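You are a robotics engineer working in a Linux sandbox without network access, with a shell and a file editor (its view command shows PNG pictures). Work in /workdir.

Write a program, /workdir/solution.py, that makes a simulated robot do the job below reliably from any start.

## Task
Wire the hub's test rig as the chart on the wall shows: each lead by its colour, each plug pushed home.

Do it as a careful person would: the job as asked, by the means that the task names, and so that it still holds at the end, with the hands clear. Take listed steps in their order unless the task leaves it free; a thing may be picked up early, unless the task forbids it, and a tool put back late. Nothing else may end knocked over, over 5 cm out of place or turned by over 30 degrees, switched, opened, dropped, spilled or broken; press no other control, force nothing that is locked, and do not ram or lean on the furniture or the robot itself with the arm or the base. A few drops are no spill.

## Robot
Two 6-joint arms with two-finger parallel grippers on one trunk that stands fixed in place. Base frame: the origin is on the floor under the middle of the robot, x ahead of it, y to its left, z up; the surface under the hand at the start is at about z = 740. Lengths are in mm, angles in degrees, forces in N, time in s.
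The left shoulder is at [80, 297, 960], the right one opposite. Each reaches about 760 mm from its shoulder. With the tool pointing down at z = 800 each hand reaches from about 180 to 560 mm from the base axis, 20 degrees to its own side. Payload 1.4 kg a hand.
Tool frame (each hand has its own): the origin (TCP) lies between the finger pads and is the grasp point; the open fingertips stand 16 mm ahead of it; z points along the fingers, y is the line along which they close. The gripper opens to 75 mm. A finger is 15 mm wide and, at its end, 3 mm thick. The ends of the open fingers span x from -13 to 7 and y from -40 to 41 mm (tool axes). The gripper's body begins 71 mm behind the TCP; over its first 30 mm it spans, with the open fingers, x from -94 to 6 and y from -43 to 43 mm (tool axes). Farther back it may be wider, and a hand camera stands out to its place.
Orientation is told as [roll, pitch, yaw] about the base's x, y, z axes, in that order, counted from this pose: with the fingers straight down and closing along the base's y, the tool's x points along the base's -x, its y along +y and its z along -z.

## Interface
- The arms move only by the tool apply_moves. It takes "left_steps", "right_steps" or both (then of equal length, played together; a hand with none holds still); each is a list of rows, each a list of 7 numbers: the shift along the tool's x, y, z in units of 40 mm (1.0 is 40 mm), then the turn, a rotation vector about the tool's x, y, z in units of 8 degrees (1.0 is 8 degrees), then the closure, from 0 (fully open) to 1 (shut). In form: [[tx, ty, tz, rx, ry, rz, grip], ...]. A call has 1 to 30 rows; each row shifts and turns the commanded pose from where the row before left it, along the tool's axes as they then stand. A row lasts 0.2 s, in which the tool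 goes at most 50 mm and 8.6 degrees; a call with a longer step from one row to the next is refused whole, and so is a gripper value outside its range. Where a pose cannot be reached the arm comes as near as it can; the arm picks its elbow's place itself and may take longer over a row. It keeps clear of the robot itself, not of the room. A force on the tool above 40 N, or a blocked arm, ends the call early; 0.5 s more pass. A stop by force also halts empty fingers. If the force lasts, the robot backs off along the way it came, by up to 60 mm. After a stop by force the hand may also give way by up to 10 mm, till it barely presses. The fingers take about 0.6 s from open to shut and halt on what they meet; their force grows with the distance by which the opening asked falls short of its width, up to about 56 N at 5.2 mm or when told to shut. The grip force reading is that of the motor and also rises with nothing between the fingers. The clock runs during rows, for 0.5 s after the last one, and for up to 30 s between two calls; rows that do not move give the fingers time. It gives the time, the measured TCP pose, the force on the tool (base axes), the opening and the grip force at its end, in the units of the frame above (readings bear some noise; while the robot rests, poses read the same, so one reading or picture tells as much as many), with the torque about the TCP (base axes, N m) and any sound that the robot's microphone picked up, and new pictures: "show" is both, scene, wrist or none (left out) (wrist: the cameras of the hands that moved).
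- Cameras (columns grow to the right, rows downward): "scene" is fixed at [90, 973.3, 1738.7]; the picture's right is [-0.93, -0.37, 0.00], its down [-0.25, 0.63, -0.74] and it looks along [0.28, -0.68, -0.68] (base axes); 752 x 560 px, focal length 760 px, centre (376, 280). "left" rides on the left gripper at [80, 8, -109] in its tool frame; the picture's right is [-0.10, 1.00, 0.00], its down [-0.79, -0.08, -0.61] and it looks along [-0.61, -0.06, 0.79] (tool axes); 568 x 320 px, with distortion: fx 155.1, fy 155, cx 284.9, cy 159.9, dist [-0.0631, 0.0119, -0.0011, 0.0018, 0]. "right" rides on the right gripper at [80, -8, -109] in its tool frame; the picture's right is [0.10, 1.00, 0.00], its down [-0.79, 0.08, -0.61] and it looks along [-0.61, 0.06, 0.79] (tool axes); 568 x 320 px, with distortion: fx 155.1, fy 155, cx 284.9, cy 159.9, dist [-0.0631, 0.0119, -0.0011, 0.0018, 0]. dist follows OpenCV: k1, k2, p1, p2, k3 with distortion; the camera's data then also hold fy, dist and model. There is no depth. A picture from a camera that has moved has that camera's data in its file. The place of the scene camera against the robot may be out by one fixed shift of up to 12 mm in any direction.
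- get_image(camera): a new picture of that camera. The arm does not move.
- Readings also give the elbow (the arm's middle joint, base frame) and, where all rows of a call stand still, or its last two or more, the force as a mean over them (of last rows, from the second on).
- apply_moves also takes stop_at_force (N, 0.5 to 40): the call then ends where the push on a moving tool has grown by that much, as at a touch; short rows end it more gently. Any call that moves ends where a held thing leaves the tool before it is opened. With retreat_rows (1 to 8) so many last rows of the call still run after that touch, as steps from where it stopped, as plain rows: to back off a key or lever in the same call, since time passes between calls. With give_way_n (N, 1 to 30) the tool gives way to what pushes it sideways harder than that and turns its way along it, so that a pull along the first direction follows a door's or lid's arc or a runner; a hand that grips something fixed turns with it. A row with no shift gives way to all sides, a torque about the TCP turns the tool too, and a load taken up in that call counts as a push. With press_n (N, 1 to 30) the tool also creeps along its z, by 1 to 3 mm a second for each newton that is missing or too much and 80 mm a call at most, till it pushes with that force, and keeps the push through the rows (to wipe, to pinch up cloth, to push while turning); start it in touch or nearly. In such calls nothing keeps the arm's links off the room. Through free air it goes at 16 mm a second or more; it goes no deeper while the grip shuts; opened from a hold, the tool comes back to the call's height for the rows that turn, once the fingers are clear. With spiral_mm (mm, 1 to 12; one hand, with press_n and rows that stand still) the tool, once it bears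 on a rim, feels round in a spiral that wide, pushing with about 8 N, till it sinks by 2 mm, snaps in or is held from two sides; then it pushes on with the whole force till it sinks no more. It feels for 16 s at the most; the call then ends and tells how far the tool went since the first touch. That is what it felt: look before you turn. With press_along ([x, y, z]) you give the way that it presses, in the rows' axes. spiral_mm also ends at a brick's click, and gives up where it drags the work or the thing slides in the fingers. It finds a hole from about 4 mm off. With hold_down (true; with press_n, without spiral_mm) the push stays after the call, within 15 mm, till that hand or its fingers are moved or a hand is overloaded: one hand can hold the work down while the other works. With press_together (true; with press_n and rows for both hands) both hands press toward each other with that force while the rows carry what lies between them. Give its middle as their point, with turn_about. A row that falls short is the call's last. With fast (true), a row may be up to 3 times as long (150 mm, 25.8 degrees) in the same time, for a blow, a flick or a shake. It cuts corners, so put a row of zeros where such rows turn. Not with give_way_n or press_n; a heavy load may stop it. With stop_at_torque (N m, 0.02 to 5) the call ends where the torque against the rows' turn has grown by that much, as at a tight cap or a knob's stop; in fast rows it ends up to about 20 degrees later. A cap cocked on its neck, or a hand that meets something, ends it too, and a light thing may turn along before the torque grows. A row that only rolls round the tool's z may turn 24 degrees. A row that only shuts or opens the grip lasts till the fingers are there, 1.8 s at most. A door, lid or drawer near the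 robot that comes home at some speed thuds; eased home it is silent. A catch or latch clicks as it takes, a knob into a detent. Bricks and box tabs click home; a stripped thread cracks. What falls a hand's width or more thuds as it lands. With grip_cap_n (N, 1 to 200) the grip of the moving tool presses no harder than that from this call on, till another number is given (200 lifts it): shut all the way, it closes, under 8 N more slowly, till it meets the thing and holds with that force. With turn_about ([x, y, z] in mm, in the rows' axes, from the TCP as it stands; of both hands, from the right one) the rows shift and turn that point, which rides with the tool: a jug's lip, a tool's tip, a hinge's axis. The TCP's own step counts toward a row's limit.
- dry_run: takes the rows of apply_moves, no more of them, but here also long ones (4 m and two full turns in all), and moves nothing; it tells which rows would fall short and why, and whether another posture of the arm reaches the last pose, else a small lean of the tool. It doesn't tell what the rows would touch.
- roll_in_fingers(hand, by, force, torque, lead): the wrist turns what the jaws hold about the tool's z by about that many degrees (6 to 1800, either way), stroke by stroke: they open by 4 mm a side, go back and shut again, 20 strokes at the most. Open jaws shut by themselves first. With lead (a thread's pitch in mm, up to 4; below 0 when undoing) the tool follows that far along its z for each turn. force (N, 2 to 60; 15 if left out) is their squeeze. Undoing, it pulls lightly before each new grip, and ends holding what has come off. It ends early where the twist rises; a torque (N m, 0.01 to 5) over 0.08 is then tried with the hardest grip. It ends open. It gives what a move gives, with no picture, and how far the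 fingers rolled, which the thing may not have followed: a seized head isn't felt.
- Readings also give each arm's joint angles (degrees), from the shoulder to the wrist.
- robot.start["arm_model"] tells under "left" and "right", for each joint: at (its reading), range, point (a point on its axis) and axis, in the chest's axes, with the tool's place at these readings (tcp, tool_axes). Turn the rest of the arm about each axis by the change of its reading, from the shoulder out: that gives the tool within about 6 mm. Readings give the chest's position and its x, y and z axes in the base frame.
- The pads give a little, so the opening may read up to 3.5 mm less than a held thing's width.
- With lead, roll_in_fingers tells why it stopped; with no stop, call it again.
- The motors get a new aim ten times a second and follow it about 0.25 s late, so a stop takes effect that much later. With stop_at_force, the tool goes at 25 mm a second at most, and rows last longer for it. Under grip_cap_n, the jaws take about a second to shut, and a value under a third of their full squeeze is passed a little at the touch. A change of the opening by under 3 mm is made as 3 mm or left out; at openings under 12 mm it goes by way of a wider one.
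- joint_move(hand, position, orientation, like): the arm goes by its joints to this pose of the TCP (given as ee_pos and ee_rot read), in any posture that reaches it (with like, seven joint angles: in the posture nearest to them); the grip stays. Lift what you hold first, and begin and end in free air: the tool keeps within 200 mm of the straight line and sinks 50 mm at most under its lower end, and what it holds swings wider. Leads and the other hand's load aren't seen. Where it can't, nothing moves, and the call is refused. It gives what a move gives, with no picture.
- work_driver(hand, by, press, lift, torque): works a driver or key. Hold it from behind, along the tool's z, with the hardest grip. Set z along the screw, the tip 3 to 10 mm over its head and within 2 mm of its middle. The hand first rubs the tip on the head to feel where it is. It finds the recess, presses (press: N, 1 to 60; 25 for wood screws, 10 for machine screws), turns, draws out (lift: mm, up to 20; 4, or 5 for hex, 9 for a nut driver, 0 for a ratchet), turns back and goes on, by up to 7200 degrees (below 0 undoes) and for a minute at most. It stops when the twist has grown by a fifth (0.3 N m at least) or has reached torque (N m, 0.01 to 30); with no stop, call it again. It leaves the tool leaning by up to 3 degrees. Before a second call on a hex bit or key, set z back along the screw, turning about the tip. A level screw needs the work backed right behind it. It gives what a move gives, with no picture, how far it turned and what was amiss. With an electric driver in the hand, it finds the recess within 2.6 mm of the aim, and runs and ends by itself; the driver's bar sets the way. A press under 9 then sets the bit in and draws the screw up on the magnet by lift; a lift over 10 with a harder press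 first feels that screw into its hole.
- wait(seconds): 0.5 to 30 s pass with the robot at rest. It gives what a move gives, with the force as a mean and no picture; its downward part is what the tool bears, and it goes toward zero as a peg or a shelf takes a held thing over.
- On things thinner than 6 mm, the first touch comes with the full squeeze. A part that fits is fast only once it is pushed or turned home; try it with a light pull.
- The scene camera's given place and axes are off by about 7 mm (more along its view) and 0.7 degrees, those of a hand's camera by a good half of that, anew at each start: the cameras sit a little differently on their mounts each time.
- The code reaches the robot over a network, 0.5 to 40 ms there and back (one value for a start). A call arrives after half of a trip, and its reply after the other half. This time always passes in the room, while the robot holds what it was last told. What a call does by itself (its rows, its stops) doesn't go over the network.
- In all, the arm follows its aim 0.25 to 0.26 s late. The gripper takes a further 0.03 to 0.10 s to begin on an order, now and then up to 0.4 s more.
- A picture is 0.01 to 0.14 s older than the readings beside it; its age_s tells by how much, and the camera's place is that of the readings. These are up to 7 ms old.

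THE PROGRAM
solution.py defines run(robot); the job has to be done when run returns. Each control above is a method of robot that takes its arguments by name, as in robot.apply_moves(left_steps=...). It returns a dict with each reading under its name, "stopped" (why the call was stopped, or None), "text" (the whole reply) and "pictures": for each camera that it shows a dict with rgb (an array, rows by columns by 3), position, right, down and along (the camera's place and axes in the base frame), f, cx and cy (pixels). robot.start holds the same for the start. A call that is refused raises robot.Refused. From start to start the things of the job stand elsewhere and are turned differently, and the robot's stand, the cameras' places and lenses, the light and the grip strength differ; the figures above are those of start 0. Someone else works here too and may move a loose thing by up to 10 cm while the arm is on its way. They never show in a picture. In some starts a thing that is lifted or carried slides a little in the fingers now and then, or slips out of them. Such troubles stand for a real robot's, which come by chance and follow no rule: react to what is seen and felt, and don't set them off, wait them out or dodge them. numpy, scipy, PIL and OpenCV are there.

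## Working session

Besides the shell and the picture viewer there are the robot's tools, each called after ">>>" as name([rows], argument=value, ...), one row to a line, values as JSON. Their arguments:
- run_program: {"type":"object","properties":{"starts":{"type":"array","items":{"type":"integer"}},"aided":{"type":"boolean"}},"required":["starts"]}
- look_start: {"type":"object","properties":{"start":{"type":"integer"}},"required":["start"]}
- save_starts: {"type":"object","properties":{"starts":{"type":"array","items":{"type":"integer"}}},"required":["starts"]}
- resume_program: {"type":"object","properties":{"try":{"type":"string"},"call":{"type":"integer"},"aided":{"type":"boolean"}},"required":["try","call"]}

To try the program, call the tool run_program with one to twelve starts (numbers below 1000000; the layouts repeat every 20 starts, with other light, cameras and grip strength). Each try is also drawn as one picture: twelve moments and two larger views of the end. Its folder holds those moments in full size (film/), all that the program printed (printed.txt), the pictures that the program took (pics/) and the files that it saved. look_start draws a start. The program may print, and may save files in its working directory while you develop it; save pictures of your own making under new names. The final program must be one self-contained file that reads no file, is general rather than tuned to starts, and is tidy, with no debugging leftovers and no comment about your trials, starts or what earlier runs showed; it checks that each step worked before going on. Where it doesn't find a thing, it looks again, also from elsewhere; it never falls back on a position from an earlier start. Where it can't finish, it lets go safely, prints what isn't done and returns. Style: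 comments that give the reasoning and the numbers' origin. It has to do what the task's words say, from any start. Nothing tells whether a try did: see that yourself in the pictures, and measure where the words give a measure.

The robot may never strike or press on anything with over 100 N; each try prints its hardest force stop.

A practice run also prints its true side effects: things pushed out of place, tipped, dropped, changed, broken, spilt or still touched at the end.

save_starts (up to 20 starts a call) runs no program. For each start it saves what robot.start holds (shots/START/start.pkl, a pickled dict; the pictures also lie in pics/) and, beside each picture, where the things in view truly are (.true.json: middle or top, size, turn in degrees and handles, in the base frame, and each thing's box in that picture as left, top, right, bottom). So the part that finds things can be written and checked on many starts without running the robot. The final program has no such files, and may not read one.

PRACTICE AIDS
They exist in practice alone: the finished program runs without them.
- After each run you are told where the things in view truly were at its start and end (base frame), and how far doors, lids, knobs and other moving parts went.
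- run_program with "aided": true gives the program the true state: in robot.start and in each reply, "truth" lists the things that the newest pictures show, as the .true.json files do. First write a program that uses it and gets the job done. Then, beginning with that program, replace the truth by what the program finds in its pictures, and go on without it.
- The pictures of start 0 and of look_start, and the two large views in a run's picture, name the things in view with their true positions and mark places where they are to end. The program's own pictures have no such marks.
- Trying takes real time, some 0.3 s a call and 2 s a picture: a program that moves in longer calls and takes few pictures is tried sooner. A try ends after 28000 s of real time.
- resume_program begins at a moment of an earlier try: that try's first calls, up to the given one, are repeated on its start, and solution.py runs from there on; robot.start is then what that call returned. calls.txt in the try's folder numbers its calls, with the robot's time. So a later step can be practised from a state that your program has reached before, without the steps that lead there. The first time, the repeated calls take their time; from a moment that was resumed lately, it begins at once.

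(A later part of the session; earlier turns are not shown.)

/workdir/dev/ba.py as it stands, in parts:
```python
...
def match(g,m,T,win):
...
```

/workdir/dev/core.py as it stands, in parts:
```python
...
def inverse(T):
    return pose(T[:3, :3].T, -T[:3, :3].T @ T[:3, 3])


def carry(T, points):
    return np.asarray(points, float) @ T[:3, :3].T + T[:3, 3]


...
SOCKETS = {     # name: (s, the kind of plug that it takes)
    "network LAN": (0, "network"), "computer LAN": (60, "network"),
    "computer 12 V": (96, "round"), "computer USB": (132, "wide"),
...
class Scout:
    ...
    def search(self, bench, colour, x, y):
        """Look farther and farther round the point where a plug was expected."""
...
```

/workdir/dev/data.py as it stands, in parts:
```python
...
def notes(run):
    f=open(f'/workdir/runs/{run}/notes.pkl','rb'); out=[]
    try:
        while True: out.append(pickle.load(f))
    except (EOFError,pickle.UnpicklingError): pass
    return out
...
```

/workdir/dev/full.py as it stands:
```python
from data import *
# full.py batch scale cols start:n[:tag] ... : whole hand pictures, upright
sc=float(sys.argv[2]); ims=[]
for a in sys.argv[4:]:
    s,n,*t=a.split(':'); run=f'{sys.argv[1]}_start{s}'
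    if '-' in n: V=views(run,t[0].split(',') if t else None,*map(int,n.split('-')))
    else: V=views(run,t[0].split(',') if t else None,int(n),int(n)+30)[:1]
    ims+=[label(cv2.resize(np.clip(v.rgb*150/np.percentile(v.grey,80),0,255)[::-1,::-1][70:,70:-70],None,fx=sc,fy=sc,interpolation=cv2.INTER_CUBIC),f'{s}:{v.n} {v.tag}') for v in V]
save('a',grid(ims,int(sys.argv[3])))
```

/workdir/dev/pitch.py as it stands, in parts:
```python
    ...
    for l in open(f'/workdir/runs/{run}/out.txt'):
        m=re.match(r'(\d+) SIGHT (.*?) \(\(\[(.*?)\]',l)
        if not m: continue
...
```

```bash
cd /workdir && cat > dev/story.py <<'EOF'
import sys,re
# story.py batch start... : one line for each step
def short(x): return x.replace('computer','pc').replace('tester','t').replace('network','net').replace('supply','sup').replace(' ','')
for s in sys.argv[2:]:
    print('==',s); line=''
    for l in open(f'/workdir/runs/{sys.argv[1]}_start{s}/out.txt'):
        w=l.split()
        if len(w)<2: continue
        n,t=w[0],w[1]; r=l.split(None,2)[2].strip() if len(w)>2 else ''
        nums=lambda x: ','.join(str(round(float(a))) for a in x.split())
        if t=='SIGHT':
            if line: print(line)
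            m=re.match(r'(.*?) \(\(\[(.*?)\]',r); k=r.split('truth')[0].count('['); line=f"{n} {short(m[1])}{'/'*(k-1)} ({nums(m[2])})"
        elif t=='GRASP':
            m=re.findall(r'-?[\d.]+',r); line+=f" {r[0].upper()}"+('' if (m[0],m[1])==('-13.20','40.00') and 'False' in r else f"[{float(m[0]):.0f}/{float(m[1]):.0f}{'r' if 'True' in r else ''}]")+(f" c{float(m[2]):.1f}" if float(m[2])>.5 else '')
        elif t=='shut': line+=' HIGH' if 'False' in r else f" g{float(w[3]):.1f}"+(f'h{float(w[4]):.0f}' if float(w[4])>2 else '')
        elif t=='ROOM': line+=f" ROOM:{w[2]}{float(w[3]):.0f}"
        elif t=='touch': line+=' t'
        elif t=='probe': line+='p'
        elif t=='push': line+='P'+('!' if 'snap' in r else '')
        elif t=='DONE': line+=f" DONE@{float(w[-1]):.0f}"
        elif t=='FAILED': line+=f" FAIL(g{float(w[-1]):.1f})"
        elif t=='ASIDE': line+=f" >({nums(re.search(r'\[(.*?)\]',r)[1])})"+('' if w[-2]=='True' else '^')+('' if w[-1]=='True' else '?')
        elif t=='halt': line+=f" <{n} {r[r.find("hand)")+6:][:22]}>" if 'reach' not in r else f' <{n} reach>'
        elif t=='NO': line+=' NOGRASP'
        elif t=='NOT': line+=f' | {n} NOTFOUND {w[3]}'
        elif t=='AGAIN': line+=f' | {n} AGAIN {r}'
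        elif t=='INSPECT':
            m=re.match(r'(.*?) \[(.*?)\] \[(.*?)\]',r); e=sorted(map(float,m[2].split()))[-2:]
            if e and sum(e)/len(e)>.72: line+=f' | {n} GONE {m[1]}'
        elif t=='CAP' or 'Traceback' in l: line+=' '+t
    print(line)
EOF
python dev/story.py 019 1 3 4 5 8 10
```

```text
== 1
38 hub4/ (-69,-557,-13) ROOM:red35 R[-13/25] c0.9 g14.7 >(-120,-564,-13)
51 tA/ (-101,-425,2) ROOM:red18 R[-13/25] c1.0 g11.1 >(-127,-418,2)
64 hub2/ (-102,-386,2)
68 hub1/ (-83,-472,-5) R g14.7 t tp t t tpP! DONE@120
120 tC (-92,-515,-47) R g11.1 tpP! DONE@145
142 tA/ (-127,-418,6) R g11.1 tpP! DONE@168
162 hub2 (-103,-381,48) R g14.7 tpP! DONE@193
185 hub4/ (-118,-562,-10) R g14.7 tp tpP! DONE@225
215 tB (-93,-598,-49) R g11.1 tpP! DONE@250
238 hub3/ (-107,-661,19) R g14.7 tpP! DONE@274
258 tD (-110,-686,-72) R g11.1 tpP! DONE@302
283 pc12V/ (-158,-18,-18) ROOM:orange11 L[-13/25] c1.0 g8.6 >(-113,10,-18)
300 sup12V/ (-168,-63,-37) ROOM:orange4 L[-13/25] c0.9 g8.6 >(-134,-91,-35)
313 netLAN/ (-148,-132,-38) L g12.6 tpP! DONE@360
335 pcLAN (-171,-163,-86) L g12.8 tp tpP! DONE@396
368 sup5V/ (-73,-315,-8) ROOM:grey15 L[-13/25] c0.9 g8.6 >(-99,-322,-8)
381 hub5V/ (-84,-346,-1)
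385 hubHOST/ (-37,-223,23) R g11.1 tpP! DONE@441
409 pcUSB (-56,-186,32) L g14.7 tpP! DONE@471
432 sup5V/ (-93,-323,-7) L g8.4 tpP! DONE@493
453 hub5V (-86,-355,-52) L g8.2 t tpPP FAIL(g8.4) >(-80,-374,0)^
501 hub5V (-92,-386,-53) L g8.4 tpPP FAIL(g8.4) >(-65,-338,0)^
534 hub5V (-63,-346,-34) L g8.4 tpP! DONE@608
560 sup12V/ (-132,-92,-35) L g8.2 tpP! DONE@635 | 613 NOTFOUND black | 663 NOTFOUND black | 713 NOTFOUND black | 763 NOTFOUND black CAP
== 3
38 tA/ (-99,-417,-6) ROOM:red13 R[-13/25] c1.1 g11.2 >(-113,-403,-6)
51 tC/ (-116,-497,-17) R g11.2 tp tpP! DONE@82
85 hub1 (-103,-452,52) R g14.7 tpP! DONE@106
108 tA/ (-114,-402,-2) R g11.2 t tpP! DONE@135
137 hub2 (-101,-370,53) R g14.7 t tpPP FAIL(g14.7) >(-110,-404,0)^
175 hub2 (-90,-378,44) R g14.7 tpP! DONE@207
206 hub4/ (-139,-564,-4) R g14.7 tpP! DONE@232
229 tB (-144,-611,-68) R g11.2 tp tpP! DONE@263
259 hub3/ (-45,-673,2) R c0.7 g14.7 tpP! DONE@287
281 tD (-61,-685,-61) R g11.2 tp tpP! DONE@316
311 pc12V/ (-63,-2,6) ROOM:orange18 L[-13/25] c1.1 g8.3 >(-64,-79,6)
324 pc12V/ (-68,-41,22) ROOM:orange27 L[-13/25] c0.9 g8.6 >(-99,22,22)
337 sup12V/ (-83,-72,-21) ROOM:orange10 L[-13/25] c1.2 g8.6 >(-57,-93,-21)
354 pc12V/ (-97,27,55) ROOM:orange9 L[-13/25] c0.9 g8.6 >(-99,-64,35)
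367 sup12V/ (-82,-96,13)
371 netLAN/ (-107,-126,9) L g12.8 tpP! DONE@402
395 pcLAN (-90,-178,-34) L g12.8 tpPP FAIL(g12.8) >(-65,-60,0)^
421 pcLAN (-57,-64,2) L g12.8 tpP! DONE@459
446 sup5V/ (-83,-300,6) ROOM:grey20 L[-13/25] c0.9 g8.5 >(-106,-314,6)
459 hubHOST/ (-135,-248,-54) L g11.2 t t tpP! DONE@520 | 536 NOTFOUND grey
540 sup5V/ (-107,-311,7) L g8.3 tpP! DONE@571
563 hub5V (-86,-349,-53) L g8.3 tpP! DONE@599
590 sup12V/ (-59,-113,-10) L g8.6 tpP! DONE@622
613 pc12V (-87,-55,79) L g8.6 tpP! DONE@646 | 647 GONE hub 1 | 647 GONE tester C
655 tC/ (-72,-547,16) R c1.6 g11.0 t tpP! DONE@697
682 hub1 (-24,-376,38) R[-44/25] c2.7 g0.0h2 >(-65,-362,20)^
697 hub1 (-28,-378,41) R[-56/25] c2.9 g0.0 >(-65,-362,20)^
716 hub1 (-100,-355,59) R g15.2 t FAIL(g15.0) >(-65,-362,0)^
737 hub1 (-68,-352,56) R g15.0 t tpP <770  the force on the tool>P FAIL(g14.9) >(-80,-350,0)^
779 hub1 (-86,-342,64) R HIGH <786 reach>
790 hub1 (-75,-350,47) R g15.0 t tp tpPP FAIL(g14.9) >(-95,-362,0)^ CAP
== 4
38 tD/ (-34,-604,-6) ROOM:red13 R c1.2 g11.2 >(-50,-653,-6)
51 hub3/ (-39,-564,-4) ROOM:red44 R[-44/25] c1.4 g1.0 >(-50,-620,-4)
64 tA/ (-86,-407,3) ROOM:red17 R[-13/25] c1.1 g11.2 >(-106,-393,3)
77 hub1/ (-33,-485,-3) R g15.0 tpP! DONE@100
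99 tC (-35,-527,-30) R g11.2 tpP! DONE@122
120 tA/ (-105,-394,8) R g11.2 tpP! DONE@146
141 hub2 (-89,-363,49) R g15.0 tpP! DONE@174
169 hub4/ (-130,-583,-6) R c1.6 g15.4 t FAIL(g14.7) >(-80,-464,0)^
193 hub4/ (-64,-476,-12) R <199  the held thing left t> g14.7 t tpP! DONE@236
228 tB (-142,-623,-66) R g11.2 tpP! DONE@260
257 hub3/ (-146,-552,-147) R[-44/25r] c2.9 g3.8 >(-65,-482,-55)^
270 hub3/ (-75,-494,-86) R[-92/25] c2.4 HIGH
280 hub3/ (-78,-495,-85) R[-56/25r] c2.5 g0.0 >(-80,-365,-20)^
299 hub3/ (-80,-503,-79) R[-104/10] c2.1 HIGH
309 hub3/ (-84,-500,-77) R[-92/10] c2.0 HIGH
319 hub3/ (-85,-501,-76) R[-104/-5] c2.2 HIGH
329 hub3/ (-84,-501,-68) R c1.6 g15.0 tpPP FAIL(g15.0) >(-80,-362,0)^
360 tD/ (-94,-634,-66) R g11.2 tpP! DONE@440
384 hub3 (-102,-396,36) R c2.7 g14.7 t tpP! DONE@474
416 sup12V/ (-108,-17,2) ROOM:orange20 L[-13/25] c1.0 g8.8 >(-71,-80,2)
429 netLAN/ (-176,-109,26) L g12.9 tpP! DONE@515
452 pcLAN (-160,-148,-82) L g12.9 tpP! DONE@544
476 sup5V/ (-96,-288,-6) ROOM:grey27 L[-13/25] c1.0 g8.4 >(-134,-302,-6)
489 hubHOST/ (-108,-243,-12) L g11.2 tpP! DONE@586
517 pcUSB (-97,-196,45) L g14.7 tpP! DONE@610
541 sup5V/ (-131,-297,-1) L g8.8 tpP! DONE@635
567 hub5V (-113,-341,-66) L g8.8 tpP! DONE@667
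608 pc12V (-106,30,26) L g8.8 tpP! DONE@698
665 sup12V (-29,-75,33) L[-56/25] c1.3 g0.7 >(-65,-121,20)
678 sup12V (-51,-165,-20) L c1.4 g8.8 tpP! DONE@762
== 5
38 hub4/ (-64,-568,-16) ROOM:red30 R[-13/25] c1.0 g14.8 >(-106,-575,-16)
51 hub2/ (-90,-384,23) ROOM:red5 R[-13/25] c1.1 g14.8 >(-50,-314,23)
68 tA/ (-67,-431,0) ROOM:red46 R[-13/25] c1.0 g11.2 >(-64,-361,0)
81 hub1/ (-32,-477,-3) R g14.8 tpP! DONE@104
103 tC (-36,-521,-30) R g11.2 tpP! DONE@129
127 tA/ (-60,-357,8) R g11.2 t tpP! DONE@162
161 hub2 (-57,-319,50) R g14.8 t t t t t tpP! DONE@221
226 hub4/ (-103,-575,-17) R g14.8 tpP! DONE@245
248 tB (-83,-607,-46) R g11.2 tp tp tp tp tpP! DONE@307
312 hub3/ (-68,-641,-4) R g14.8 tpP! DONE@331
334 tD (-80,-670,-61) R g11.2 t tpP! DONE@366
370 netLAN/ (-58,-124,-35) L g12.7 t tpP! DONE@401
402 pcLAN (-82,-149,-65) L g12.7 tpP <420  the arm was blocked; >P FAIL(g12.7) >(-65,-60,0)^
429 pcLAN (-59,-79,-41) L g12.7 tpP! DONE@462
454 sup5V/ (-98,-288,-1) ROOM:grey24 L[-13/25] c0.9 g8.3 >(-127,-302,-1)
467 hub5V/ (-107,-326,9)
471 hubHOST/ (-64,-243,-22) L g11.2 tpP! DONE@500
492 pcUSB (-47,-202,24) L g14.8 tpP! DONE@524
515 sup5V/ (-128,-301,-1) L g8.3 tpP! DONE@544
535 hub5V (-108,-341,-56) L g8.3 tpP! DONE@570
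558 sup12V/ (-174,-70,18) L g8.3 t tpP! DONE@599
586 pc12V (-194,-30,97) L g8.6 tpP! DONE@625
== 8
38 hub4/ (-95,-541,4) ROOM:red24 R[-13/25] c1.1 g14.8 >(-120,-555,4)
51 tB/ (-97,-581,1)
55 hub2/ (-78,-395,-5) ROOM:red11 R[-13/25] c1.0 g14.8 >(-106,-367,-5)
68 tA/ (-82,-434,-5) ROOM:red37 R[-13/25] c1.0 g11.0 >(-106,-399,-5)
81 hub2/ (-105,-366,1)
85 tC/ (-132,-484,35) R g11.3 tpP! DONE@113
108 hub1 (-158,-455,49) R g14.8 tpP! DONE@138
132 tA/ (-105,-398,-2) R g11.3 tpP! DONE@166
158 hub2 (-108,-358,55) R g14.8 tpP! DONE@195
186 hub4/ (-103,-575,-66) R c1.0 HIGH
196 hub4/ (-84,-544,-44) R c1.6 HIGH
206 hub4/ (-65,-534,-36) R c1.6 g14.8h3 >(-65,-464,-20)^
231 hub4 (-52,-466,-4) R g14.8 tpPP FAIL(g14.8) >(-95,-380,0)^
270 tB/ (-55,-568,-42) R c1.6 g11.3 t tp tpP! DONE@330
311 hub4 (-97,-366,39) R c0.5 g16.2
323 hub4 (-103,-372,41) R c0.7 g15.7
335 hub4 (-109,-376,45) R c1.6 g16.5
347 hub4 (-111,-380,48) R c1.5 g16.5h3
361 hub4 (-108,-381,49) R[-68/25r] c1.4 g1.2 >(-168,-377,118)^?
374 hub3/ (-87,-671,20) R g14.8 tpP! DONE@441
397 tD (-90,-692,-68) R g11.0 tpP! DONE@467
422 sup12V/ (-31,-115,1)
426 netLAN/ (-125,-129,-18) L g12.8 tpP <445  the arm was blocked; >P FAIL(g12.8) >(-65,0,0)^
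454 netLAN/ (-63,1,1) L g12.8 tpP! DONE@535
481 pcLAN (-134,-155,-73) L g12.8 t tpP! DONE@566
510 pc12V/ (-30,-76,0)
514 sup5V/ (-34,-311,-8) ROOM:grey34 L[-13/25] c0.9 g8.7 >(-106,-318,-8)
527 hub5V/ (-68,-345,13)
531 hubHOST/ (-36,-234,-6) L g11.3 tpP! DONE@607
552 pcUSB (-31,-193,23) L g14.8 tpP! DONE@630
574 sup5V/ (-100,-307,11) L g8.4 tpPP! DONE@656
598 hub5V (-73,-353,-47) L g8.4 tpP! DONE@681
623 sup12V/ (-32,-115,2) L[-44/25] c1.1 g1.4 >(-65,-125,2)
636 sup12V/ (-61,-132,-8) L g8.4 tpP! DONE@717
660 pc12V (-40,-74,34) L g8.7 tpP! DONE@741
699 hub4 (-111,-381,60) R[-44/25] c1.9 g0.0 >(-95,-379,20)^
714 hub4 (-110,-390,56) R g15.7h3
728 hub4 (-105,-390,58) R[-44/25] c1.6 g0.0 >(-95,-380,20)^
741 hub4 (-108,-391,58) R c1.9 g15.1 tpP <765  the force on the tool>P FAIL(g14.8) >(-80,-452,0)^ CAP
== 10
38 tD/ (-35,-588,18) ROOM:red19 R c1.0 g11.3 >(-50,-644,18)
51 hub3/ (-53,-557,24) ROOM:red38 R[-13/25] c1.0 g14.8 >(-57,-606,24)
64 hub2/ (-120,-386,8)
68 hub1/ (-97,-485,-22) R g14.8 t t tpP! DONE@123
125 tC (-114,-526,-55) R g11.3 tp tpP! DONE@155
155 tA/ (-121,-419,-2) R g11.3 tp tp tpP! DONE@198
197 hub2 (-120,-379,60) R g14.8 t tpP! DONE@231
231 hub4/ (-121,-567,-1) R g14.8 tpP! DONE@255
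253 tB (-124,-614,-60) R g11.3 tp tp tpP! DONE@294
292 hub3/ (-58,-607,20) R g14.8 tpP! DONE@319
314 tD (-48,-649,-67) R[-44/25] c1.2 g0.8 >(-65,-641,-20)
329 tD (-92,-655,-76) R g11.3 tp tp tpP! DONE@373
368 pc12V/ (-164,-27,-37) ROOM:orange16 L[-13/25] c0.9 g8.6 >(-141,1,-35)
381 netLAN/ (-156,-107,10) L[-13/10] c1.1 g12.9 >(-80,-37,10)
396 netLAN/ (-79,-39,4) L g12.9 tpP! DONE@429
419 pcLAN (-139,-161,-78) L g12.9 tpP! DONE@458
445 sup5V/ (-123,-298,-9) ROOM:grey5 L[-13/25] c1.0 g8.6 >(-120,-312,-9)
458 hubHOST/ (-104,-232,-1) L g11.3 tpP! DONE@495
481 pcUSB (-103,-186,49) L g14.8 tpP! DONE@521
506 sup5V/ (-122,-312,-10) L g8.6 tpPP FAIL(g8.2) >(-65,-236,0)^
535 sup5V/ (-65,-239,-5) L g8.6 tpP! DONE@580
559 hub5V (-131,-356,-71) L g8.6 tpP! DONE@603
584 sup12V/ (-187,-60,-44) L[-13/10] c1.0 g8.6 >(-80,-130,-20)
599 sup12V/ (-82,-130,-19) L g8.2 tpP! DONE@646 | 650 NOTFOUND black | 700 NOTFOUND black | 750 NOTFOUND black | 800 NOTFOUND black CAP
```

```bash
cd /workdir && python dev/story.py 019 12 14 15 17 18 19
```

```text
== 12
38 hub4/ (-96,-555,-5) ROOM:red16 R[-13/25] c1.0 g14.6 >(-113,-569,-5)
51 hub2/ (-42,-375,9) ROOM:red22 R[-13/25] c0.9 g14.6 >(-50,-319,9)
64 tA/ (-35,-416,6) ROOM:red57 R[-13/25] c0.9 g11.2 >(-50,-353,6)
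77 tC/ (-106,-435,11) R g11.2 tpP! DONE@104
100 hub1 (-116,-394,65) R g14.6 tpP! DONE@130
125 tA/ (-49,-352,11) R g11.2 tpP! DONE@157
150 hub2 (-60,-318,23) R g14.9 tpPP FAIL(g14.9) >(-65,-356,0)^
175 hub2 (-70,-346,46) R g14.6 tpP! DONE@217
203 hub4/ (-112,-570,-8) R g14.9 tp tpPP! DONE@255
237 tB (-100,-600,-51) R g11.2 tp tpP! DONE@292
268 hub3/ (-135,-628,1) R g14.9 tp tpP! DONE@323
298 tD (-143,-666,-76) R g11.2 tpP! DONE@349
321 pc12V/ (-40,9,-13) ROOM:orange4 L[-13/25] c0.9 g8.4 >(-50,-82,-13)
334 pc12V/ (-53,-26,14) ROOM:orange24 L[-13/25] c0.9 g8.7 >(-57,23,14)
347 sup12V/ (-66,-71,-36) ROOM:orange20 L[-13/25] c0.9 g8.7 >(-57,-99,-35)
364 pc12V/ (-58,25,33) ROOM:orange5 L[-13/25] c0.9 g8.7 >(-113,25,33)
377 pc12V/ (-113,26,44) ROOM:orange4 L[-13/25] c0.9 g8.7 >(-148,19,35)
390 netLAN/ (-90,-124,-2) L g12.7 tpP! DONE@447
411 pcLAN (-91,-162,-58) L g12.7 tpP! DONE@473
434 hub5V/ (-71,-278,-27) ROOM:grey54 L[-13/25] c0.9 g8.4 >(-78,-376,-27)
451 sup5V/ (-51,-238,7) ROOM:grey85 L[-13/25] c0.9 g8.7 >(-50,-343,7)
465 pcUSB/ (-136,-308,3) L g14.6h3 >(-80,-238,3)
485 pcUSB/ (-81,-239,7) L g14.9 tpP! DONE@567
508 hubHOST (-150,-379,-64) R[-13/25] c0.9 g11.2 >(-80,-272,-20)
521 hubHOST (-82,-281,-48) R g11.2 tpP! DONE@611
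543 sup5V/ (-45,-358,-44) L g8.4 tpP! DONE@640
567 hub5V (-69,-381,-50) L g8.4 t tpP! DONE@672
603 pc12V (-106,-73,-6) L g8.4 tpP! DONE@697 | 659 NOTFOUND black
681 sup12V (-153,22,106) L[-13/25r] c1.1 g8.4 >(-80,-96,55)^
722 sup12V (-91,-44,82) L g8.1 t FAIL(g8.1) >(-110,-148,0)^ CAP | 756 GONE tester A | 756 GONE hub 2
== 14
38 hub4/ (-37,-572,1) ROOM:red37 R c1.1 g14.8 >(-85,-586,1)
51 tB/ (-45,-611,14)
55 hub2/ (-27,-372,4) ROOM:red26 R[-13/25] c1.1 g14.8 >(-57,-323,4)
68 tA/ (-25,-412,4) ROOM:red58 R[-13/25] c1.0 g11.2 >(-57,-356,4)
81 hub1/ (-113,-472,27) R g14.8 tpP! DONE@105
107 tC (-93,-518,-49) R g11.2 tpP! DONE@129
130 tA/ (-57,-354,8) R g11.2 tp tpP! DONE@161
173 hub2 (-63,-322,51) R g14.8 tpP! DONE@219
210 hub4/ (-84,-584,4) R g14.8 tpP! DONE@246
236 tB (-51,-617,-39) R g11.2 tpP! DONE@271
261 hub3/ (-100,-667,22) R g14.8 tpP! DONE@296
284 tD (-102,-683,-69) R g11.2 tpP! DONE@321
308 pc12V/ (-73,-3,0) ROOM:orange17 L[-13/25] c1.0 g8.4 >(-50,-87,0)
321 pc12V/ (-65,-42,22) ROOM:orange27 L[-13/25] c1.0 g8.4 >(-99,21,22)
338 sup12V/ (-88,-72,-24) ROOM:orange10 L[-13/25] c1.0 g8.4 >(-50,-93,-24)
355 pc12V/ (-94,27,59) ROOM:orange10 L[-13/25] c0.9 g8.4 >(-99,-64,35)
368 sup12V/ (-83,-104,-7)
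372 netLAN/ (-110,-113,-2) L g12.8 tpP! DONE@410
394 pcLAN (-114,-150,-64) L g13.2 tpPP FAIL(g12.8) >(-65,-48,0)^
423 pcLAN (-50,-70,-34) L g12.8 tpPP! DONE@475
449 hub5V/ (-58,-297,-25) ROOM:grey42 L[-13/25] c1.0 g8.4 >(-78,-374,-25)
466 sup5V/ (-41,-258,-6) ROOM:grey79 L c1.0 g8.4 >(-50,-349,-6)
479 hubHOST/ (-102,-238,-24) L g11.2 t tpP! DONE@534
509 pcUSB (-83,-192,46) L g14.8 tpP! DONE@558
531 sup5V/ (-53,-352,-17) L g8.8 tpP! DONE@582
556 hub5V (-67,-380,-56) L g8.4 t tpPP! DONE@620
595 sup12V/ (-84,-105,-16) L g8.4 tpP! DONE@643
618 pc12V (-97,-78,73) L g8.4 tpP! DONE@669
== 15
38 tB/ (-128,-573,22)
42 hub2/ (-106,-382,-28)
46 hub1/ (-40,-483,-24) R g14.7 t tpP! DONE@77
80 tC (-57,-521,-36) R g11.1 tpP! DONE@99
101 tA/ (-126,-416,-28) R g11.1 t tpP! DONE@132
133 hub2 (-105,-372,55) R g14.7 tpP! DONE@158
158 hub4/ (-143,-536,25) R[-13/25] c1.2 g14.7 >(-80,-466,20)^
173 hub4/ (-79,-469,11) R g14.7 tpP! DONE@197
195 tB (-117,-591,-56) R g11.1 t tpP! DONE@228
226 hub3/ (-90,-675,-11) R g14.8 t tpP! DONE@260
257 tD (-112,-688,-73) R g11.2 tpP! DONE@285
279 sup12V/ (-76,-46,-39) ROOM:orange24 L[-13/25] c1.1 g8.5 >(-64,-130,-35)
296 pc12V/ (-41,-10,-2) ROOM:orange26 L[-13/25] c1.3 g8.3 >(-50,25,-2)
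309 netLAN/ (-154,-117,-33) L[-13/25] c1.1 g12.9 >(-80,-47,-20)
324 netLAN/ (-79,-46,-18) L g12.7 tpPP FAIL(g12.7) >(-80,-12,0)^
353 netLAN/ (-79,-12,0) L g12.7 tpP! DONE@390
377 pcLAN (-169,-153,-85) L g12.7 tpP! DONE@418
401 hub5V/ (-59,-329,-30) ROOM:grey13 L[-44/25] c1.1 g0.7 >(-85,-371,-30)
414 sup5V/ (-38,-294,-22) ROOM:grey52 L[-13/25] c1.0 g8.3 >(-71,-343,-22)
427 hubHOST/ (-103,-223,-8) L g11.1 t tpP! DONE@474
457 pcUSB (-99,-176,49) L g14.8 tpP! DONE@498
479 sup5V/ (-64,-347,-31) L g8.3 tpP! DONE@521
501 hub5V (-74,-375,-50) L g8.3 tpP! DONE@552
537 pc12V (-65,-130,-35) L g8.5 tpPP! DONE@582
574 sup12V (-51,31,40) L g8.5 tpP! DONE@614P | 617 AGAIN hub 5 V True 8.30P | 625 AGAIN supply 5 V True 8.50
== 17
38 tD/ (-71,-568,10) ROOM:red15 R[-13/25] c1.2 g11.3 >(-50,-645,10)
55 hub3/ (-71,-526,14) ROOM:red52 R[-13/25] c1.4 g14.8 >(-64,-603,14)
68 tA/ (-105,-412,6) ROOM:red8 R[-13/25] c1.2 g11.3 >(-120,-405,6)
81 tC/ (-32,-424,-3) R g10.9 tpP! DONE@104
104 hub1 (-51,-400,30) R g14.8 tpP! DONE@128
129 tA/ (-120,-405,8) R g10.9 tpP! DONE@154
153 hub2 (-110,-368,54) R g14.8 tpP! DONE@177
176 hub4/ (-124,-556,26) R g14.8 tpP! DONE@210
209 tB (-109,-596,-55) R[-92/25] c1.5 g0.0 >(-125,-569,-20)
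222 tB (-134,-577,-30) R g10.9 tpP! DONE@250
249 hub3/ (-76,-617,-63) R g14.8 tpP! DONE@277
278 tD (-121,-574,-110) R[-13/25r] c2.4 g11.3 >(-95,-641,-85)
291 tD (-96,-612,-91) R g10.9 t tp tpP <325  the force on the tool>P FAIL(g10.9) >(-65,-641,0)^
334 tD (-67,-649,-35) R g12.9
346 tD (-67,-651,-39) R[-44/25] c1.2 g1.6 >(-65,-641,-20)
359 tD (-76,-647,-41) R g12.9
371 tD (-76,-648,-47) R[-56/25] c1.3 g0.0 >(-65,-641,-20)
388 tD (-97,-663,-62) R g10.9 t t t tp tp tp tp FAIL(g10.9) >(-65,-629,0)^
460 tD (-62,-637,-21) R g6.2 >(-80,-629,-20)
473 tD (-80,-630,-27) R g12.5
484 pc12V/ (-142,-33,-1) ROOM:orange20 L[-13/25] c0.9 g8.6 >(-92,16,-1)
497 netLAN/ (-95,-107,2) L g12.9 t tpPP! DONE@555
534 pcLAN (-110,-158,-60) L g12.9 t tpPP FAIL(g12.9) >(-65,-48,0)^
571 pcLAN (-45,-64,-31) L g12.9 t FAIL(g12.9) >(-80,-60,0)^
597 pcLAN (-69,-78,-44) L g12.9 t tpP <623  the force on the tool>P FAIL(g12.9) >(-80,-48,0)^
632 pcLAN (-66,-73,-43) L g12.9 t tpPP! DONE@702
668 hub5V/ (-61,-331,-32) ROOM:grey11 L[-13/25] c1.0 g8.2 >(-78,-373,-32)
681 sup5V/ (-38,-296,-22) ROOM:grey50 L c1.0 g8.2 >(-64,-345,-22)
694 hubHOST/ (-99,-236,-16) R g10.9 tpP! DONE@763
725 pcUSB (-90,-187,48) L g14.8 tpP! DONE@792
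748 sup5V/ (-63,-348,-30) L g8.2 tpP! DONE@821 CAP
== 18
39 hub2/ (-99,-375,-29)
44 hub1/ (-95,-474,22) L g15.0 tpP! DONE@78
69 tC (-68,-514,5) R g11.2 tpP! DONE@106
93 tA/ (-124,-416,-35) R g11.2 t tpP! DONE@147
126 hub2 (-98,-391,48) L c0.9 HIGH
136 hub2 (-96,-388,53) L[-44/25] c2.1 g2.3 >(-80,-344,20)^
149 hub2 (-73,-327,61) L g15.0 t FAIL(g14.8) >(-80,-380,0)^
174 hub2 (-70,-384,13) L g15.9
186 hub2 (-74,-387,17) L c1.5 g16.0
198 hub2 (-73,-388,21) L[-56/25] c2.0 g1.6 >(-65,-320,20)
211 hub2 (-76,-314,42) L g14.8 t tp tp tp tp tpP! DONE@312
295 tB (-107,-492,1) R c2.4 g15.0 tpP! DONE@353
327 tB (-177,-627,-80) R[-13/25] c0.9 g11.2 >(-125,-569,-20)
340 tB (-126,-582,-57) R g11.2 tpP! DONE@397
362 hub3/ (-104,-662,-17) R g14.8 t tpP! DONE@427
390 tD (-126,-688,-78) R g11.2 tp tpP! DONE@463
425 pc12V/ (-81,4,10) ROOM:orange12 L[-13/25] c0.9 g8.5 >(-50,-80,10)
438 pc12V/ (-73,-32,37) ROOM:orange26 L[-13/25] c0.9 g8.6 >(-85,24,35)
451 pc12V/ (-84,26,40) ROOM:orange6 L[-13/25] c0.9 g8.6 >(-57,-65,35)
464 sup12V/ (-49,-87,14)
468 netLAN/ (-94,-109,25) L c1.4 g12.7h3 >(-65,-39,20)
483 netLAN/ (-71,-40,26) L g12.7 tpPP FAIL(g12.7) >(-65,0,0)^
510 netLAN/ (-62,0,8) L g12.7 tpPP FAIL(g12.7) >(-80,0,0)^
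539 netLAN/ (-75,1,10) L g12.7 tpPP FAIL(g12.7) >(-65,0,0)^
564 netLAN/ (-62,-1,5) L g12.7 tpPP FAIL(g12.7) >(-80,0,0)^ <587  the force on the tool>
602 netLAN/ (-139,-80,141) L[-44/25r] c1.4 g0.9 >(-95,-10,85)
629 pcLAN/ (-89,-105,-65) L c1.1 g13.3 t tp tp tp t tp tpP <711  the force on the tool>P FAIL(g13.1) >(-80,-48,0)^
734 pcLAN (-77,-55,-28) L g12.7 tpP <759  the arm was blocked; >P FAIL(g12.7) >(-65,-120,0)^ CAP
== 19
38 tB/ (-61,-577,-32) ROOM:red28 R[-13/25] c0.9 g11.2 >(-57,-654,-32)
55 hub4/ (-37,-541,-16) ROOM:red68 R c1.3 g14.8 >(-57,-618,-16)
68 tC/ (-50,-445,-3) R g11.2 t tpP! DONE@96
96 hub1 (-45,-400,21) R g14.8 t t t t t tpP! DONE@149
158 tA/ (-114,-428,23) R c1.4 g11.2 t FAIL(g11.2) >(-65,-533,0)^
180 tA/ (-59,-532,0) R g11.2 tp tpP! DONE@206
211 hub2 (-138,-358,66) R g14.7 tpP! DONE@234
237 hub4/ (-58,-619,-18) R g14.7 tpP! DONE@260
261 tB (-66,-652,-49) R g11.2 tpP! DONE@284
284 hub3/ (-75,-682,9) R g14.8 tpP! DONE@308
305 tD (-87,-696,-69) R g11.1 tpP! DONE@333
328 pc12V/ (-47,-7,23) ROOM:orange27 L[-13/25] c0.9 g8.6 >(-99,-70,23)
351 pc12V (-64,-57,36) ROOM:orange7 L[-44/25] c1.4 g1.6 >(-64,-71,35)
364 netLAN/ (-80,-120,7) L g12.8 tpP! DONE@393
387 pcLAN (-76,-152,-39) L g12.8 tpP! DONE@417
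410 sup5V/ (-33,-212,-21) ROOM:grey80 L c1.0 g8.2 >(-64,-100,-21)
427 hub5V/ (-47,-253,-56) ROOM:grey90 L c1.0 g8.2 >(-57,-351,-35)
440 hub5V/ (-77,-349,-77) ROOM:grey10 L[-13/25] c0.9 g8.2 >(-57,-356,-35) | 483 NOTFOUND grey
487 hub5V/ (-71,-356,-75) L g8.7 tpP! DONE@528
524 sup5V (-92,-146,35) L g8.6 tpP! DONE@553
553 sup12V/ (-153,-39,166) L[-80/25r] c2.6 g8.6
573 pc12V (-72,-69,-12) L g8.2 t t t t t tpP! DONE@623 | 655 NOTFOUND black | 672 GONE hub 1
682 hub1 (-10,-384,17) R[-44/40] c2.7 g1.5 >(-65,-362,17)^
695 hub1 (-73,-360,36) R c1.9 HIGH
705 hub1 (-73,-359,38) R[-44/25] c2.3 HIGH
715 hub1 (-73,-359,38) R[-56/25] c2.5 g2.0 >(-65,-374,20)
728 hub1 (-69,-371,31) R g14.8 tpP! DONE@744
763 hubHOST (-134,-228,26) L c0.6 HIGH
783 hubHOST (-134,-229,25) L[-68/25] c1.3 <788  the held thing left t> g0.0 >(-155,-299,20)
813 hubHOST (-134,-230,21) L[-44/25] c1.6 g1.5 >(-95,-312,20)^ CAP | 839 GONE hub 2
```

```bash
cd /workdir/dev && cat > when.py <<'EOF'
from data import *
# when.py batch start colour : truth changes of that colour's plugs
run=f'{sys.argv[1]}_start{sys.argv[2]}'; last=None
for k in notes(run):
    tr=[t for t in k['truth'] or [] if sys.argv[3] in t['name'] and 'plug' in t['name']]
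    if not tr: continue
    cur=[(t['name'].split()[1],*np.round(C.carry(C.inverse(k['rig']),t['centre'])/4)*4,round(t['yaw']+90),t.get('tilt')) for t in tr]
    raw=np.array([t['centre'] for t in tr])
    if last is None or raw.shape==last.shape and np.abs(raw-last).max()>4:
        print(k['n'],k['tag'],k['side'],k['tool'][:3,3].round(),[' '.join(map(str,c)) for c in cur]); last=raw
    elif raw.shape!=last.shape and len(raw)>len(last): last=raw
EOF
python when.py 019 12 green | tail -8; python when.py 019 19 green | tail -5;  python when.py 019 3 red | tail; grep -n "halt\|thud\|heard" ../runs/019_start12/out.txt | head; sed -n 600,665p ../runs/019_start12/calls.txt | cut -c1-150
```

```text
173 hover right [ -58. -398.   31.] ['wide -68.0 -364.0 -44.0 45 90', 'narrow -4.0 -540.0 4.0 0 90']
185 far right [ -55. -395.   29.] ['wide -32.0 -404.0 20.0 1 89', 'narrow -4.0 -540.0 4.0 0 90']
187 standoff right [ -45. -395.    7.] ['wide -20.0 -404.0 -4.0 1 88', 'narrow -4.0 -540.0 4.0 0 90']
195 touch right [ -34. -392.   12.] ['wide -12.0 -400.0 0.0 0 91', 'narrow -4.0 -540.0 4.0 0 90']
199 push right [ -26. -392.   11.] ['wide -0.0 -400.0 0.0 0 92', 'narrow -4.0 -540.0 4.0 0 90']
676 inspect right [ -65. -669.   30.] ['wide -32.0 -416.0 -0.0 70 74', 'narrow -32.0 -580.0 8.0 251 94']
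679 hover left [-103.   44.   31.] ['wide -52.0 -408.0 -32.0 30 74', 'narrow -56.0 -540.0 -24.0 -39 52']
711 search right [ -56. -527.   32.] ['wide -48.0 -416.0 -44.0 17 90', 'narrow -100.0 -480.0 -40.0 -28 81']
231 probe right [ -26. -392.   12.] ['wide -24.0 -392.0 4.0 0 90', 'narrow -20.0 -532.0 4.0 0 90']
233 push right [ -22. -392.   12.] ['wide -20.0 -392.0 4.0 0 91', 'narrow -20.0 -532.0 4.0 0 90']
690 lay right [-117. -377.  -21.] ['wide -80.0 -364.0 4.0 14 75', 'narrow -24.0 -532.0 4.0 0 91']
693 hover right [ -56. -407.   30.] ['wide -96.0 -348.0 -36.0 50 83', 'narrow -24.0 -532.0 4.0 0 91']
699 down right [ -87. -370.  -24.] ['wide -92.0 -340.0 -40.0 50 90', 'narrow -24.0 -532.0 8.0 0 91']
600 677.5 s apply_moves
601 677.6 s get_image
602 678.6 s apply_moves
603 678.7 s get_image
604 680.9 s apply_moves
605 680.9 s get_image
606 683.4 s apply_moves
607 683.4 s get_image
608 684.7 s apply_moves
609 684.7 s get_image
610 686.6 s apply_moves
611 686.6 s get_image
612 688.1 s apply_moves
613 688.2 s get_image
614 689.2 s apply_moves
615 690.0 s apply_moves
616 691.8 s apply_moves
617 691.9 s get_image
618 693.9 s apply_moves
619 694.0 s get_image
620 697.2 s apply_moves
621 697.3 s get_image
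622 699.7 s apply_moves
623 699.8 s get_image
624 700.8 s apply_moves
625 700.9 s get_image
626 702.1 s apply_moves
627 702.1 s get_image
628 703.6 s apply_moves
629 703.6 s get_image
630 704.7 s apply_moves
631 704.7 s get_image
632 706.1 s apply_moves
633 706.2 s get_image
634 707.5 s apply_moves
635 707.6 s get_image
636 708.9 s apply_moves
637 708.9 s get_image
638 710.2 s apply_moves
639 710.2 s get_image
640 711.7 s apply_moves
641 711.8 s get_image
642 714.0 s apply_moves
643 716.0 s apply_moves
644 716.0 s get_image
645 717.5 s apply_moves
646 717.6 s get_image
647 719.1 s apply_moves
648 719.2 s get_image
649 720.5 s apply_moves
650 720.5 s get_image
651 722.0 s apply_moves
652 722.1 s get_image
653 723.4 s apply_moves
654 723.4 s get_image
655 726.5 s apply_moves
656 729.5 s apply_moves
657 729.5 s get_image
658 730.9 s apply_moves
659 730.9 s get_image
660 733.1 s apply_moves
661 733.1 s get_image
662 734.4 s apply_moves
663 734.4 s get_image
664 735.6 s apply_moves
665 735.7 s get_image
```

View /workdir/runs/019_start12/film.png

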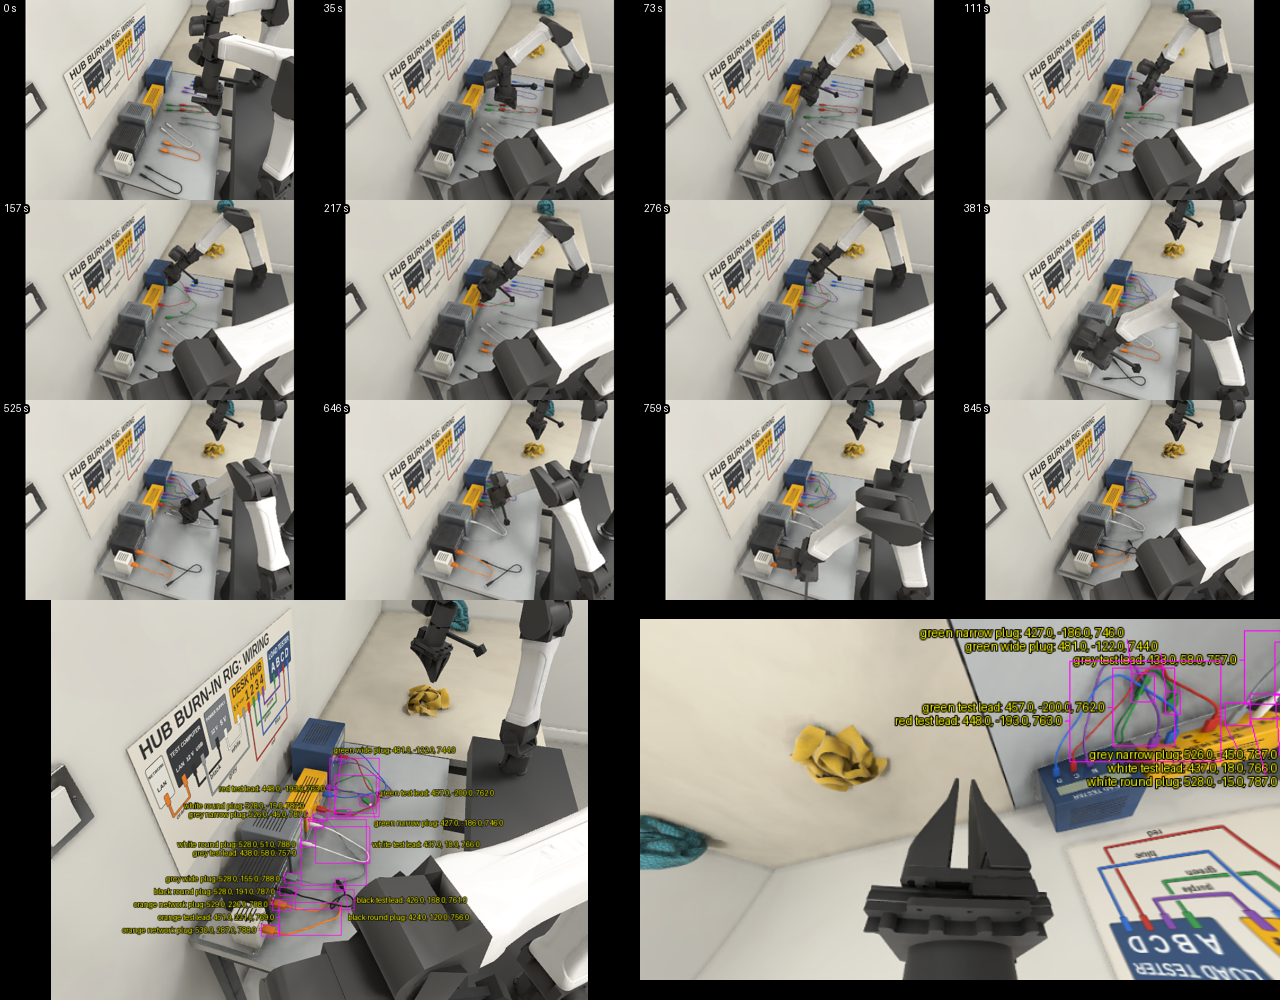

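```bash
cd /workdir/dev && python - <<'EOF'
from data import *
for s,col,lo,hi in ((12,'green',655,682),(19,'green',770,840),(3,'red',625,660),(19,'red',600,680)):
  print(s)
  for k in notes(f'019_start{s}'):
    if lo<=k['n']<=hi:
        tr=[t for t in k['truth'] or [] if col in t['name'] and 'plug' in t['name']]
        print(k['n'],k['tag'],k['side'],k['tool'][:3,3].round(),[(t['centre'],t['yaw']) for t in tr])
EOF
python full.py 019 1.3 3 12:666-679; cat ../runs/019_start12/printed.txt | head
```

```text
12
657 search left [ -55. -252.   32.] [([527.0, -105.0, 788.0], -90.0), ([526.0, -246.0, 788.0], -90.0)]
659 search left [-155. -253.   31.] [([527.0, -105.0, 788.0], -90.0), ([526.0, -246.0, 788.0], -90.0)]
661 inspect left [-60.  41.  41.] [([527.0, -105.0, 788.0], -90.0), ([526.0, -246.0, 788.0], -90.0)]
663 inspect left [-67. -60.  29.] [([527.0, -105.0, 788.0], -90.0), ([526.0, -246.0, 788.0], -90.0)]
665 inspect left [ -65. -160.   31.] [([527.0, -105.0, 788.0], -90.0), ([526.0, -246.0, 788.0], -90.0)]
667 inspect left [ -66. -269.   32.] [([527.0, -105.0, 788.0], -90.0), ([526.0, -246.0, 788.0], -90.0)]
670 inspect right [ -63. -381.   36.] [([527.0, -105.0, 788.0], -90.0), ([526.0, -246.0, 788.0], -90.0)]
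672 inspect right [ -62. -490.   35.] [([527.0, -105.0, 788.0], -90.0), ([526.0, -246.0, 788.0], -89.0)]
674 inspect right [ -65. -585.   32.] [([527.0, -105.0, 788.0], -90.0), ([526.0, -248.0, 789.0], -83.0)]
676 inspect right [ -65. -669.   30.] [([499.0, -121.0, 785.0], -20.0), ([500.0, -285.0, 794.0], 161.0)]
679 hover left [-103.   44.   31.] [([482.0, -125.0, 748.0], -60.0), ([480.0, -257.0, 756.0], -129.0)]
681 hover left [-108.  -35.   29.] [([482.0, -125.0, 748.0], -60.0), ([480.0, -257.0, 756.0], -129.0)]
19
771 hover left [ -99. -271.   32.] [([459.0, -2.0, 745.0], -24.0), ([526.0, -196.0, 788.0], -90.0)]
773 hover left [-100. -190.   32.] [([459.0, -2.0, 745.0], -24.0), ([526.0, -196.0, 788.0], -90.0)]
775 search left [-172. -236.   33.] [([459.0, -2.0, 745.0], -24.0), ([526.0, -196.0, 788.0], -90.0)]
777 search left [ -53. -120.   35.] [([459.0, -2.0, 745.0], -24.0), ([526.0, -196.0, 788.0], -90.0)]
779 search left [ -57. -344.   33.] [([459.0, -2.0, 745.0], -24.0), ([526.0, -196.0, 788.0], -90.0)]
781 search left [-116. -347.   33.] [([459.0, -2.0, 745.0], -24.0), ([526.0, -196.0, 788.0], -90.0)]
783 search left [-112. -120.   37.] [([459.0, -2.0, 745.0], -24.0), ([526.0, -196.0, 788.0], -90.0)]
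785 above left [-200. -261.  -10.] [([459.0, -2.0, 745.0], -24.0), ([526.0, -196.0, 788.0], -90.0)]
787 down left [-200. -259.  -30.] [([459.0, -2.0, 745.0], -24.0), ([526.0, -196.0, 788.0], -90.0)]
790 shut left [-200. -260.  -29.] [([459.0, -2.0, 745.0], -24.0), ([526.0, -196.0, 788.0], -90.0)]
792 lay left [-222. -321.  -14.] [([459.0, -2.0, 745.0], -24.0), ([526.0, -196.0, 788.0], -90.0)]
795 hover left [-126. -348.   28.] [([459.0, -2.0, 745.0], -24.0), ([526.0, -196.0, 788.0], -90.0)]
797 hover left [-119. -264.   29.] [([459.0, -2.0, 745.0], -24.0), ([526.0, -196.0, 788.0], -90.0)]
799 search left [-196. -307.   29.] [([459.0, -2.0, 745.0], -24.0), ([526.0, -196.0, 788.0], -90.0)]
801 search left [ -50. -189.   31.] [([459.0, -2.0, 745.0], -24.0), ([526.0, -196.0, 788.0], -90.0)]
804 search right [ -55. -421.   28.] [([459.0, -2.0, 745.0], -24.0), ([526.0, -196.0, 788.0], -90.0)]
806 search right [-114. -415.   27.] [([459.0, -2.0, 745.0], -24.0), ([526.0, -196.0, 788.0], -90.0)]
809 search left [-120. -197.   25.] [([459.0, -2.0, 745.0], -24.0), ([526.0, -196.0, 788.0], -90.0)]
811 hover left [-101. -197.   29.] [([459.0, -2.0, 745.0], -24.0), ([526.0, -196.0, 788.0], -90.0)]
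813 hover left [-103. -279.   26.] [([459.0, -2.0, 745.0], -24.0), ([526.0, -196.0, 788.0], -90.0)]
815 above left [-183. -249.  -11.] [([459.0, -2.0, 745.0], -24.0), ([526.0, -196.0, 788.0], -90.0)]
817 down left [-183. -248.  -31.] [([459.0, -2.0, 745.0], -24.0), ([526.0, -196.0, 788.0], -90.0)]
819 shut left [-183. -248.  -31.] [([459.0, -2.0, 745.0], -24.0), ([526.0, -196.0, 788.0], -90.0)]
821 lay left [-143. -330.  -19.] [([459.0, -2.0, 745.0], -24.0), ([526.0, -196.0, 788.0], -90.0)]
824 inspect left [-61.  43.  41.] [([459.0, -2.0, 745.0], -24.0), ([526.0, -196.0, 788.0], -90.0)]
826 inspect left [-64. -64.  35.] [([459.0, -2.0, 745.0], -24.0), ([526.0, -196.0, 788.0], -90.0)]
828 inspect left [ -62. -162.   34.] [([459.0, -2.0, 745.0], -24.0), ([526.0, -196.0, 788.0], -90.0)]
830 inspect left [ -62. -273.   34.] [([459.0, -2.0, 745.0], -24.0), ([526.0, -196.0, 788.0], -90.0)]
833 inspect right [ -60. -382.   31.] [([459.0, -2.0, 745.0], -24.0), ([526.0, -196.0, 788.0], -90.0)]
835 inspect right [ -59. -497.   32.] [([459.0, -2.0, 745.0], -24.0), ([526.0, -196.0, 788.0], -90.0)]
837 inspect right [ -64. -595.   30.] [([459.0, -2.0, 745.0], -24.0), ([526.0, -196.0, 788.0], -90.0)]
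839 inspect right [ -69. -697.   32.] [([459.0, -2.0, 745.0], -24.0), ([526.0, -196.0, 788.0], -90.0)]
3
626 touch left [-30. -96.  13.] []
628 probe left [-27. -96.  13.] []
630 push left [-21. -96.  13.] []
632 inspect left [-62.  47.  34.] []
634 inspect left [-63. -55.  33.] []
636 inspect left [ -64. -160.   36.] []
638 inspect left [ -67. -268.   36.] []
641 inspect right [ -56. -377.   32.] []
643 inspect right [ -61. -490.   32.] []
645 inspect right [ -62. -592.   34.] []
647 inspect right [ -60. -692.   36.] []
649 hover right [ -56. -401.   31.] []
651 hover right [ -58. -321.   31.] []
653 hover right [ -53. -510.   29.] []
655 hover right [ -52. -591.   32.] []
657 above right [ -94. -554.   -9.] []
659 down right [ -93. -553.  -31.] []
19
600 touch left [-32. -93.  13.] []
602 back left [-39. -92.  10.] []
607 touch left [-32. -93.  13.] []
609 back left [-39. -93.  11.] []
613 touch left [-32. -94.  14.] []
615 back left [-39. -93.  11.] []
619 touch left [-33. -95.  13.] []
621 probe left [-28. -95.  13.] []
623 push left [-23. -95.  13.] []
625 hover left [ -56. -111.   35.] []
627 hover left [-58. -30.  30.] []
629 search left [-108.  -71.   35.] []
631 search left [-56.  30.  35.] []
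633 search left [ -58. -179.   35.] []
635 search left [-115. -179.   36.] []
637 search left [-112.   31.   38.] []
640 search right [ -59. -651.   26.] []
642 search right [-150. -654.   30.] []
644 search right [ -54. -520.   27.] []
646 search right [-151. -517.   30.] []
648 search right [ -54. -385.   28.] []
650 search right [-150. -384.   31.] []
653 search left [ -57. -253.   29.] []
655 search left [-154. -252.   33.] []
657 inspect left [-61.  42.  36.] []
659 inspect left [-64. -60.  33.] []
661 inspect left [ -64. -160.   36.] []
663 inspect left [ -67. -272.   35.] []
666 inspect right [ -60. -379.   34.] []
668 inspect right [ -58. -490.   31.] []
670 inspect right [ -59. -592.   30.] []
672 inspect right [ -62. -689.   30.] []
674 hover right [ -55. -401.   29.] []
676 hover right [ -54. -323.   30.] []
678 search right [ -93. -360.   28.] []
680 hover right [ -49. -346.   34.] []
Not done: the green lead is not in hub 2.
Not done: the green lead is not in tester A.
Not done: the black lead is not in supply 12 V.
```

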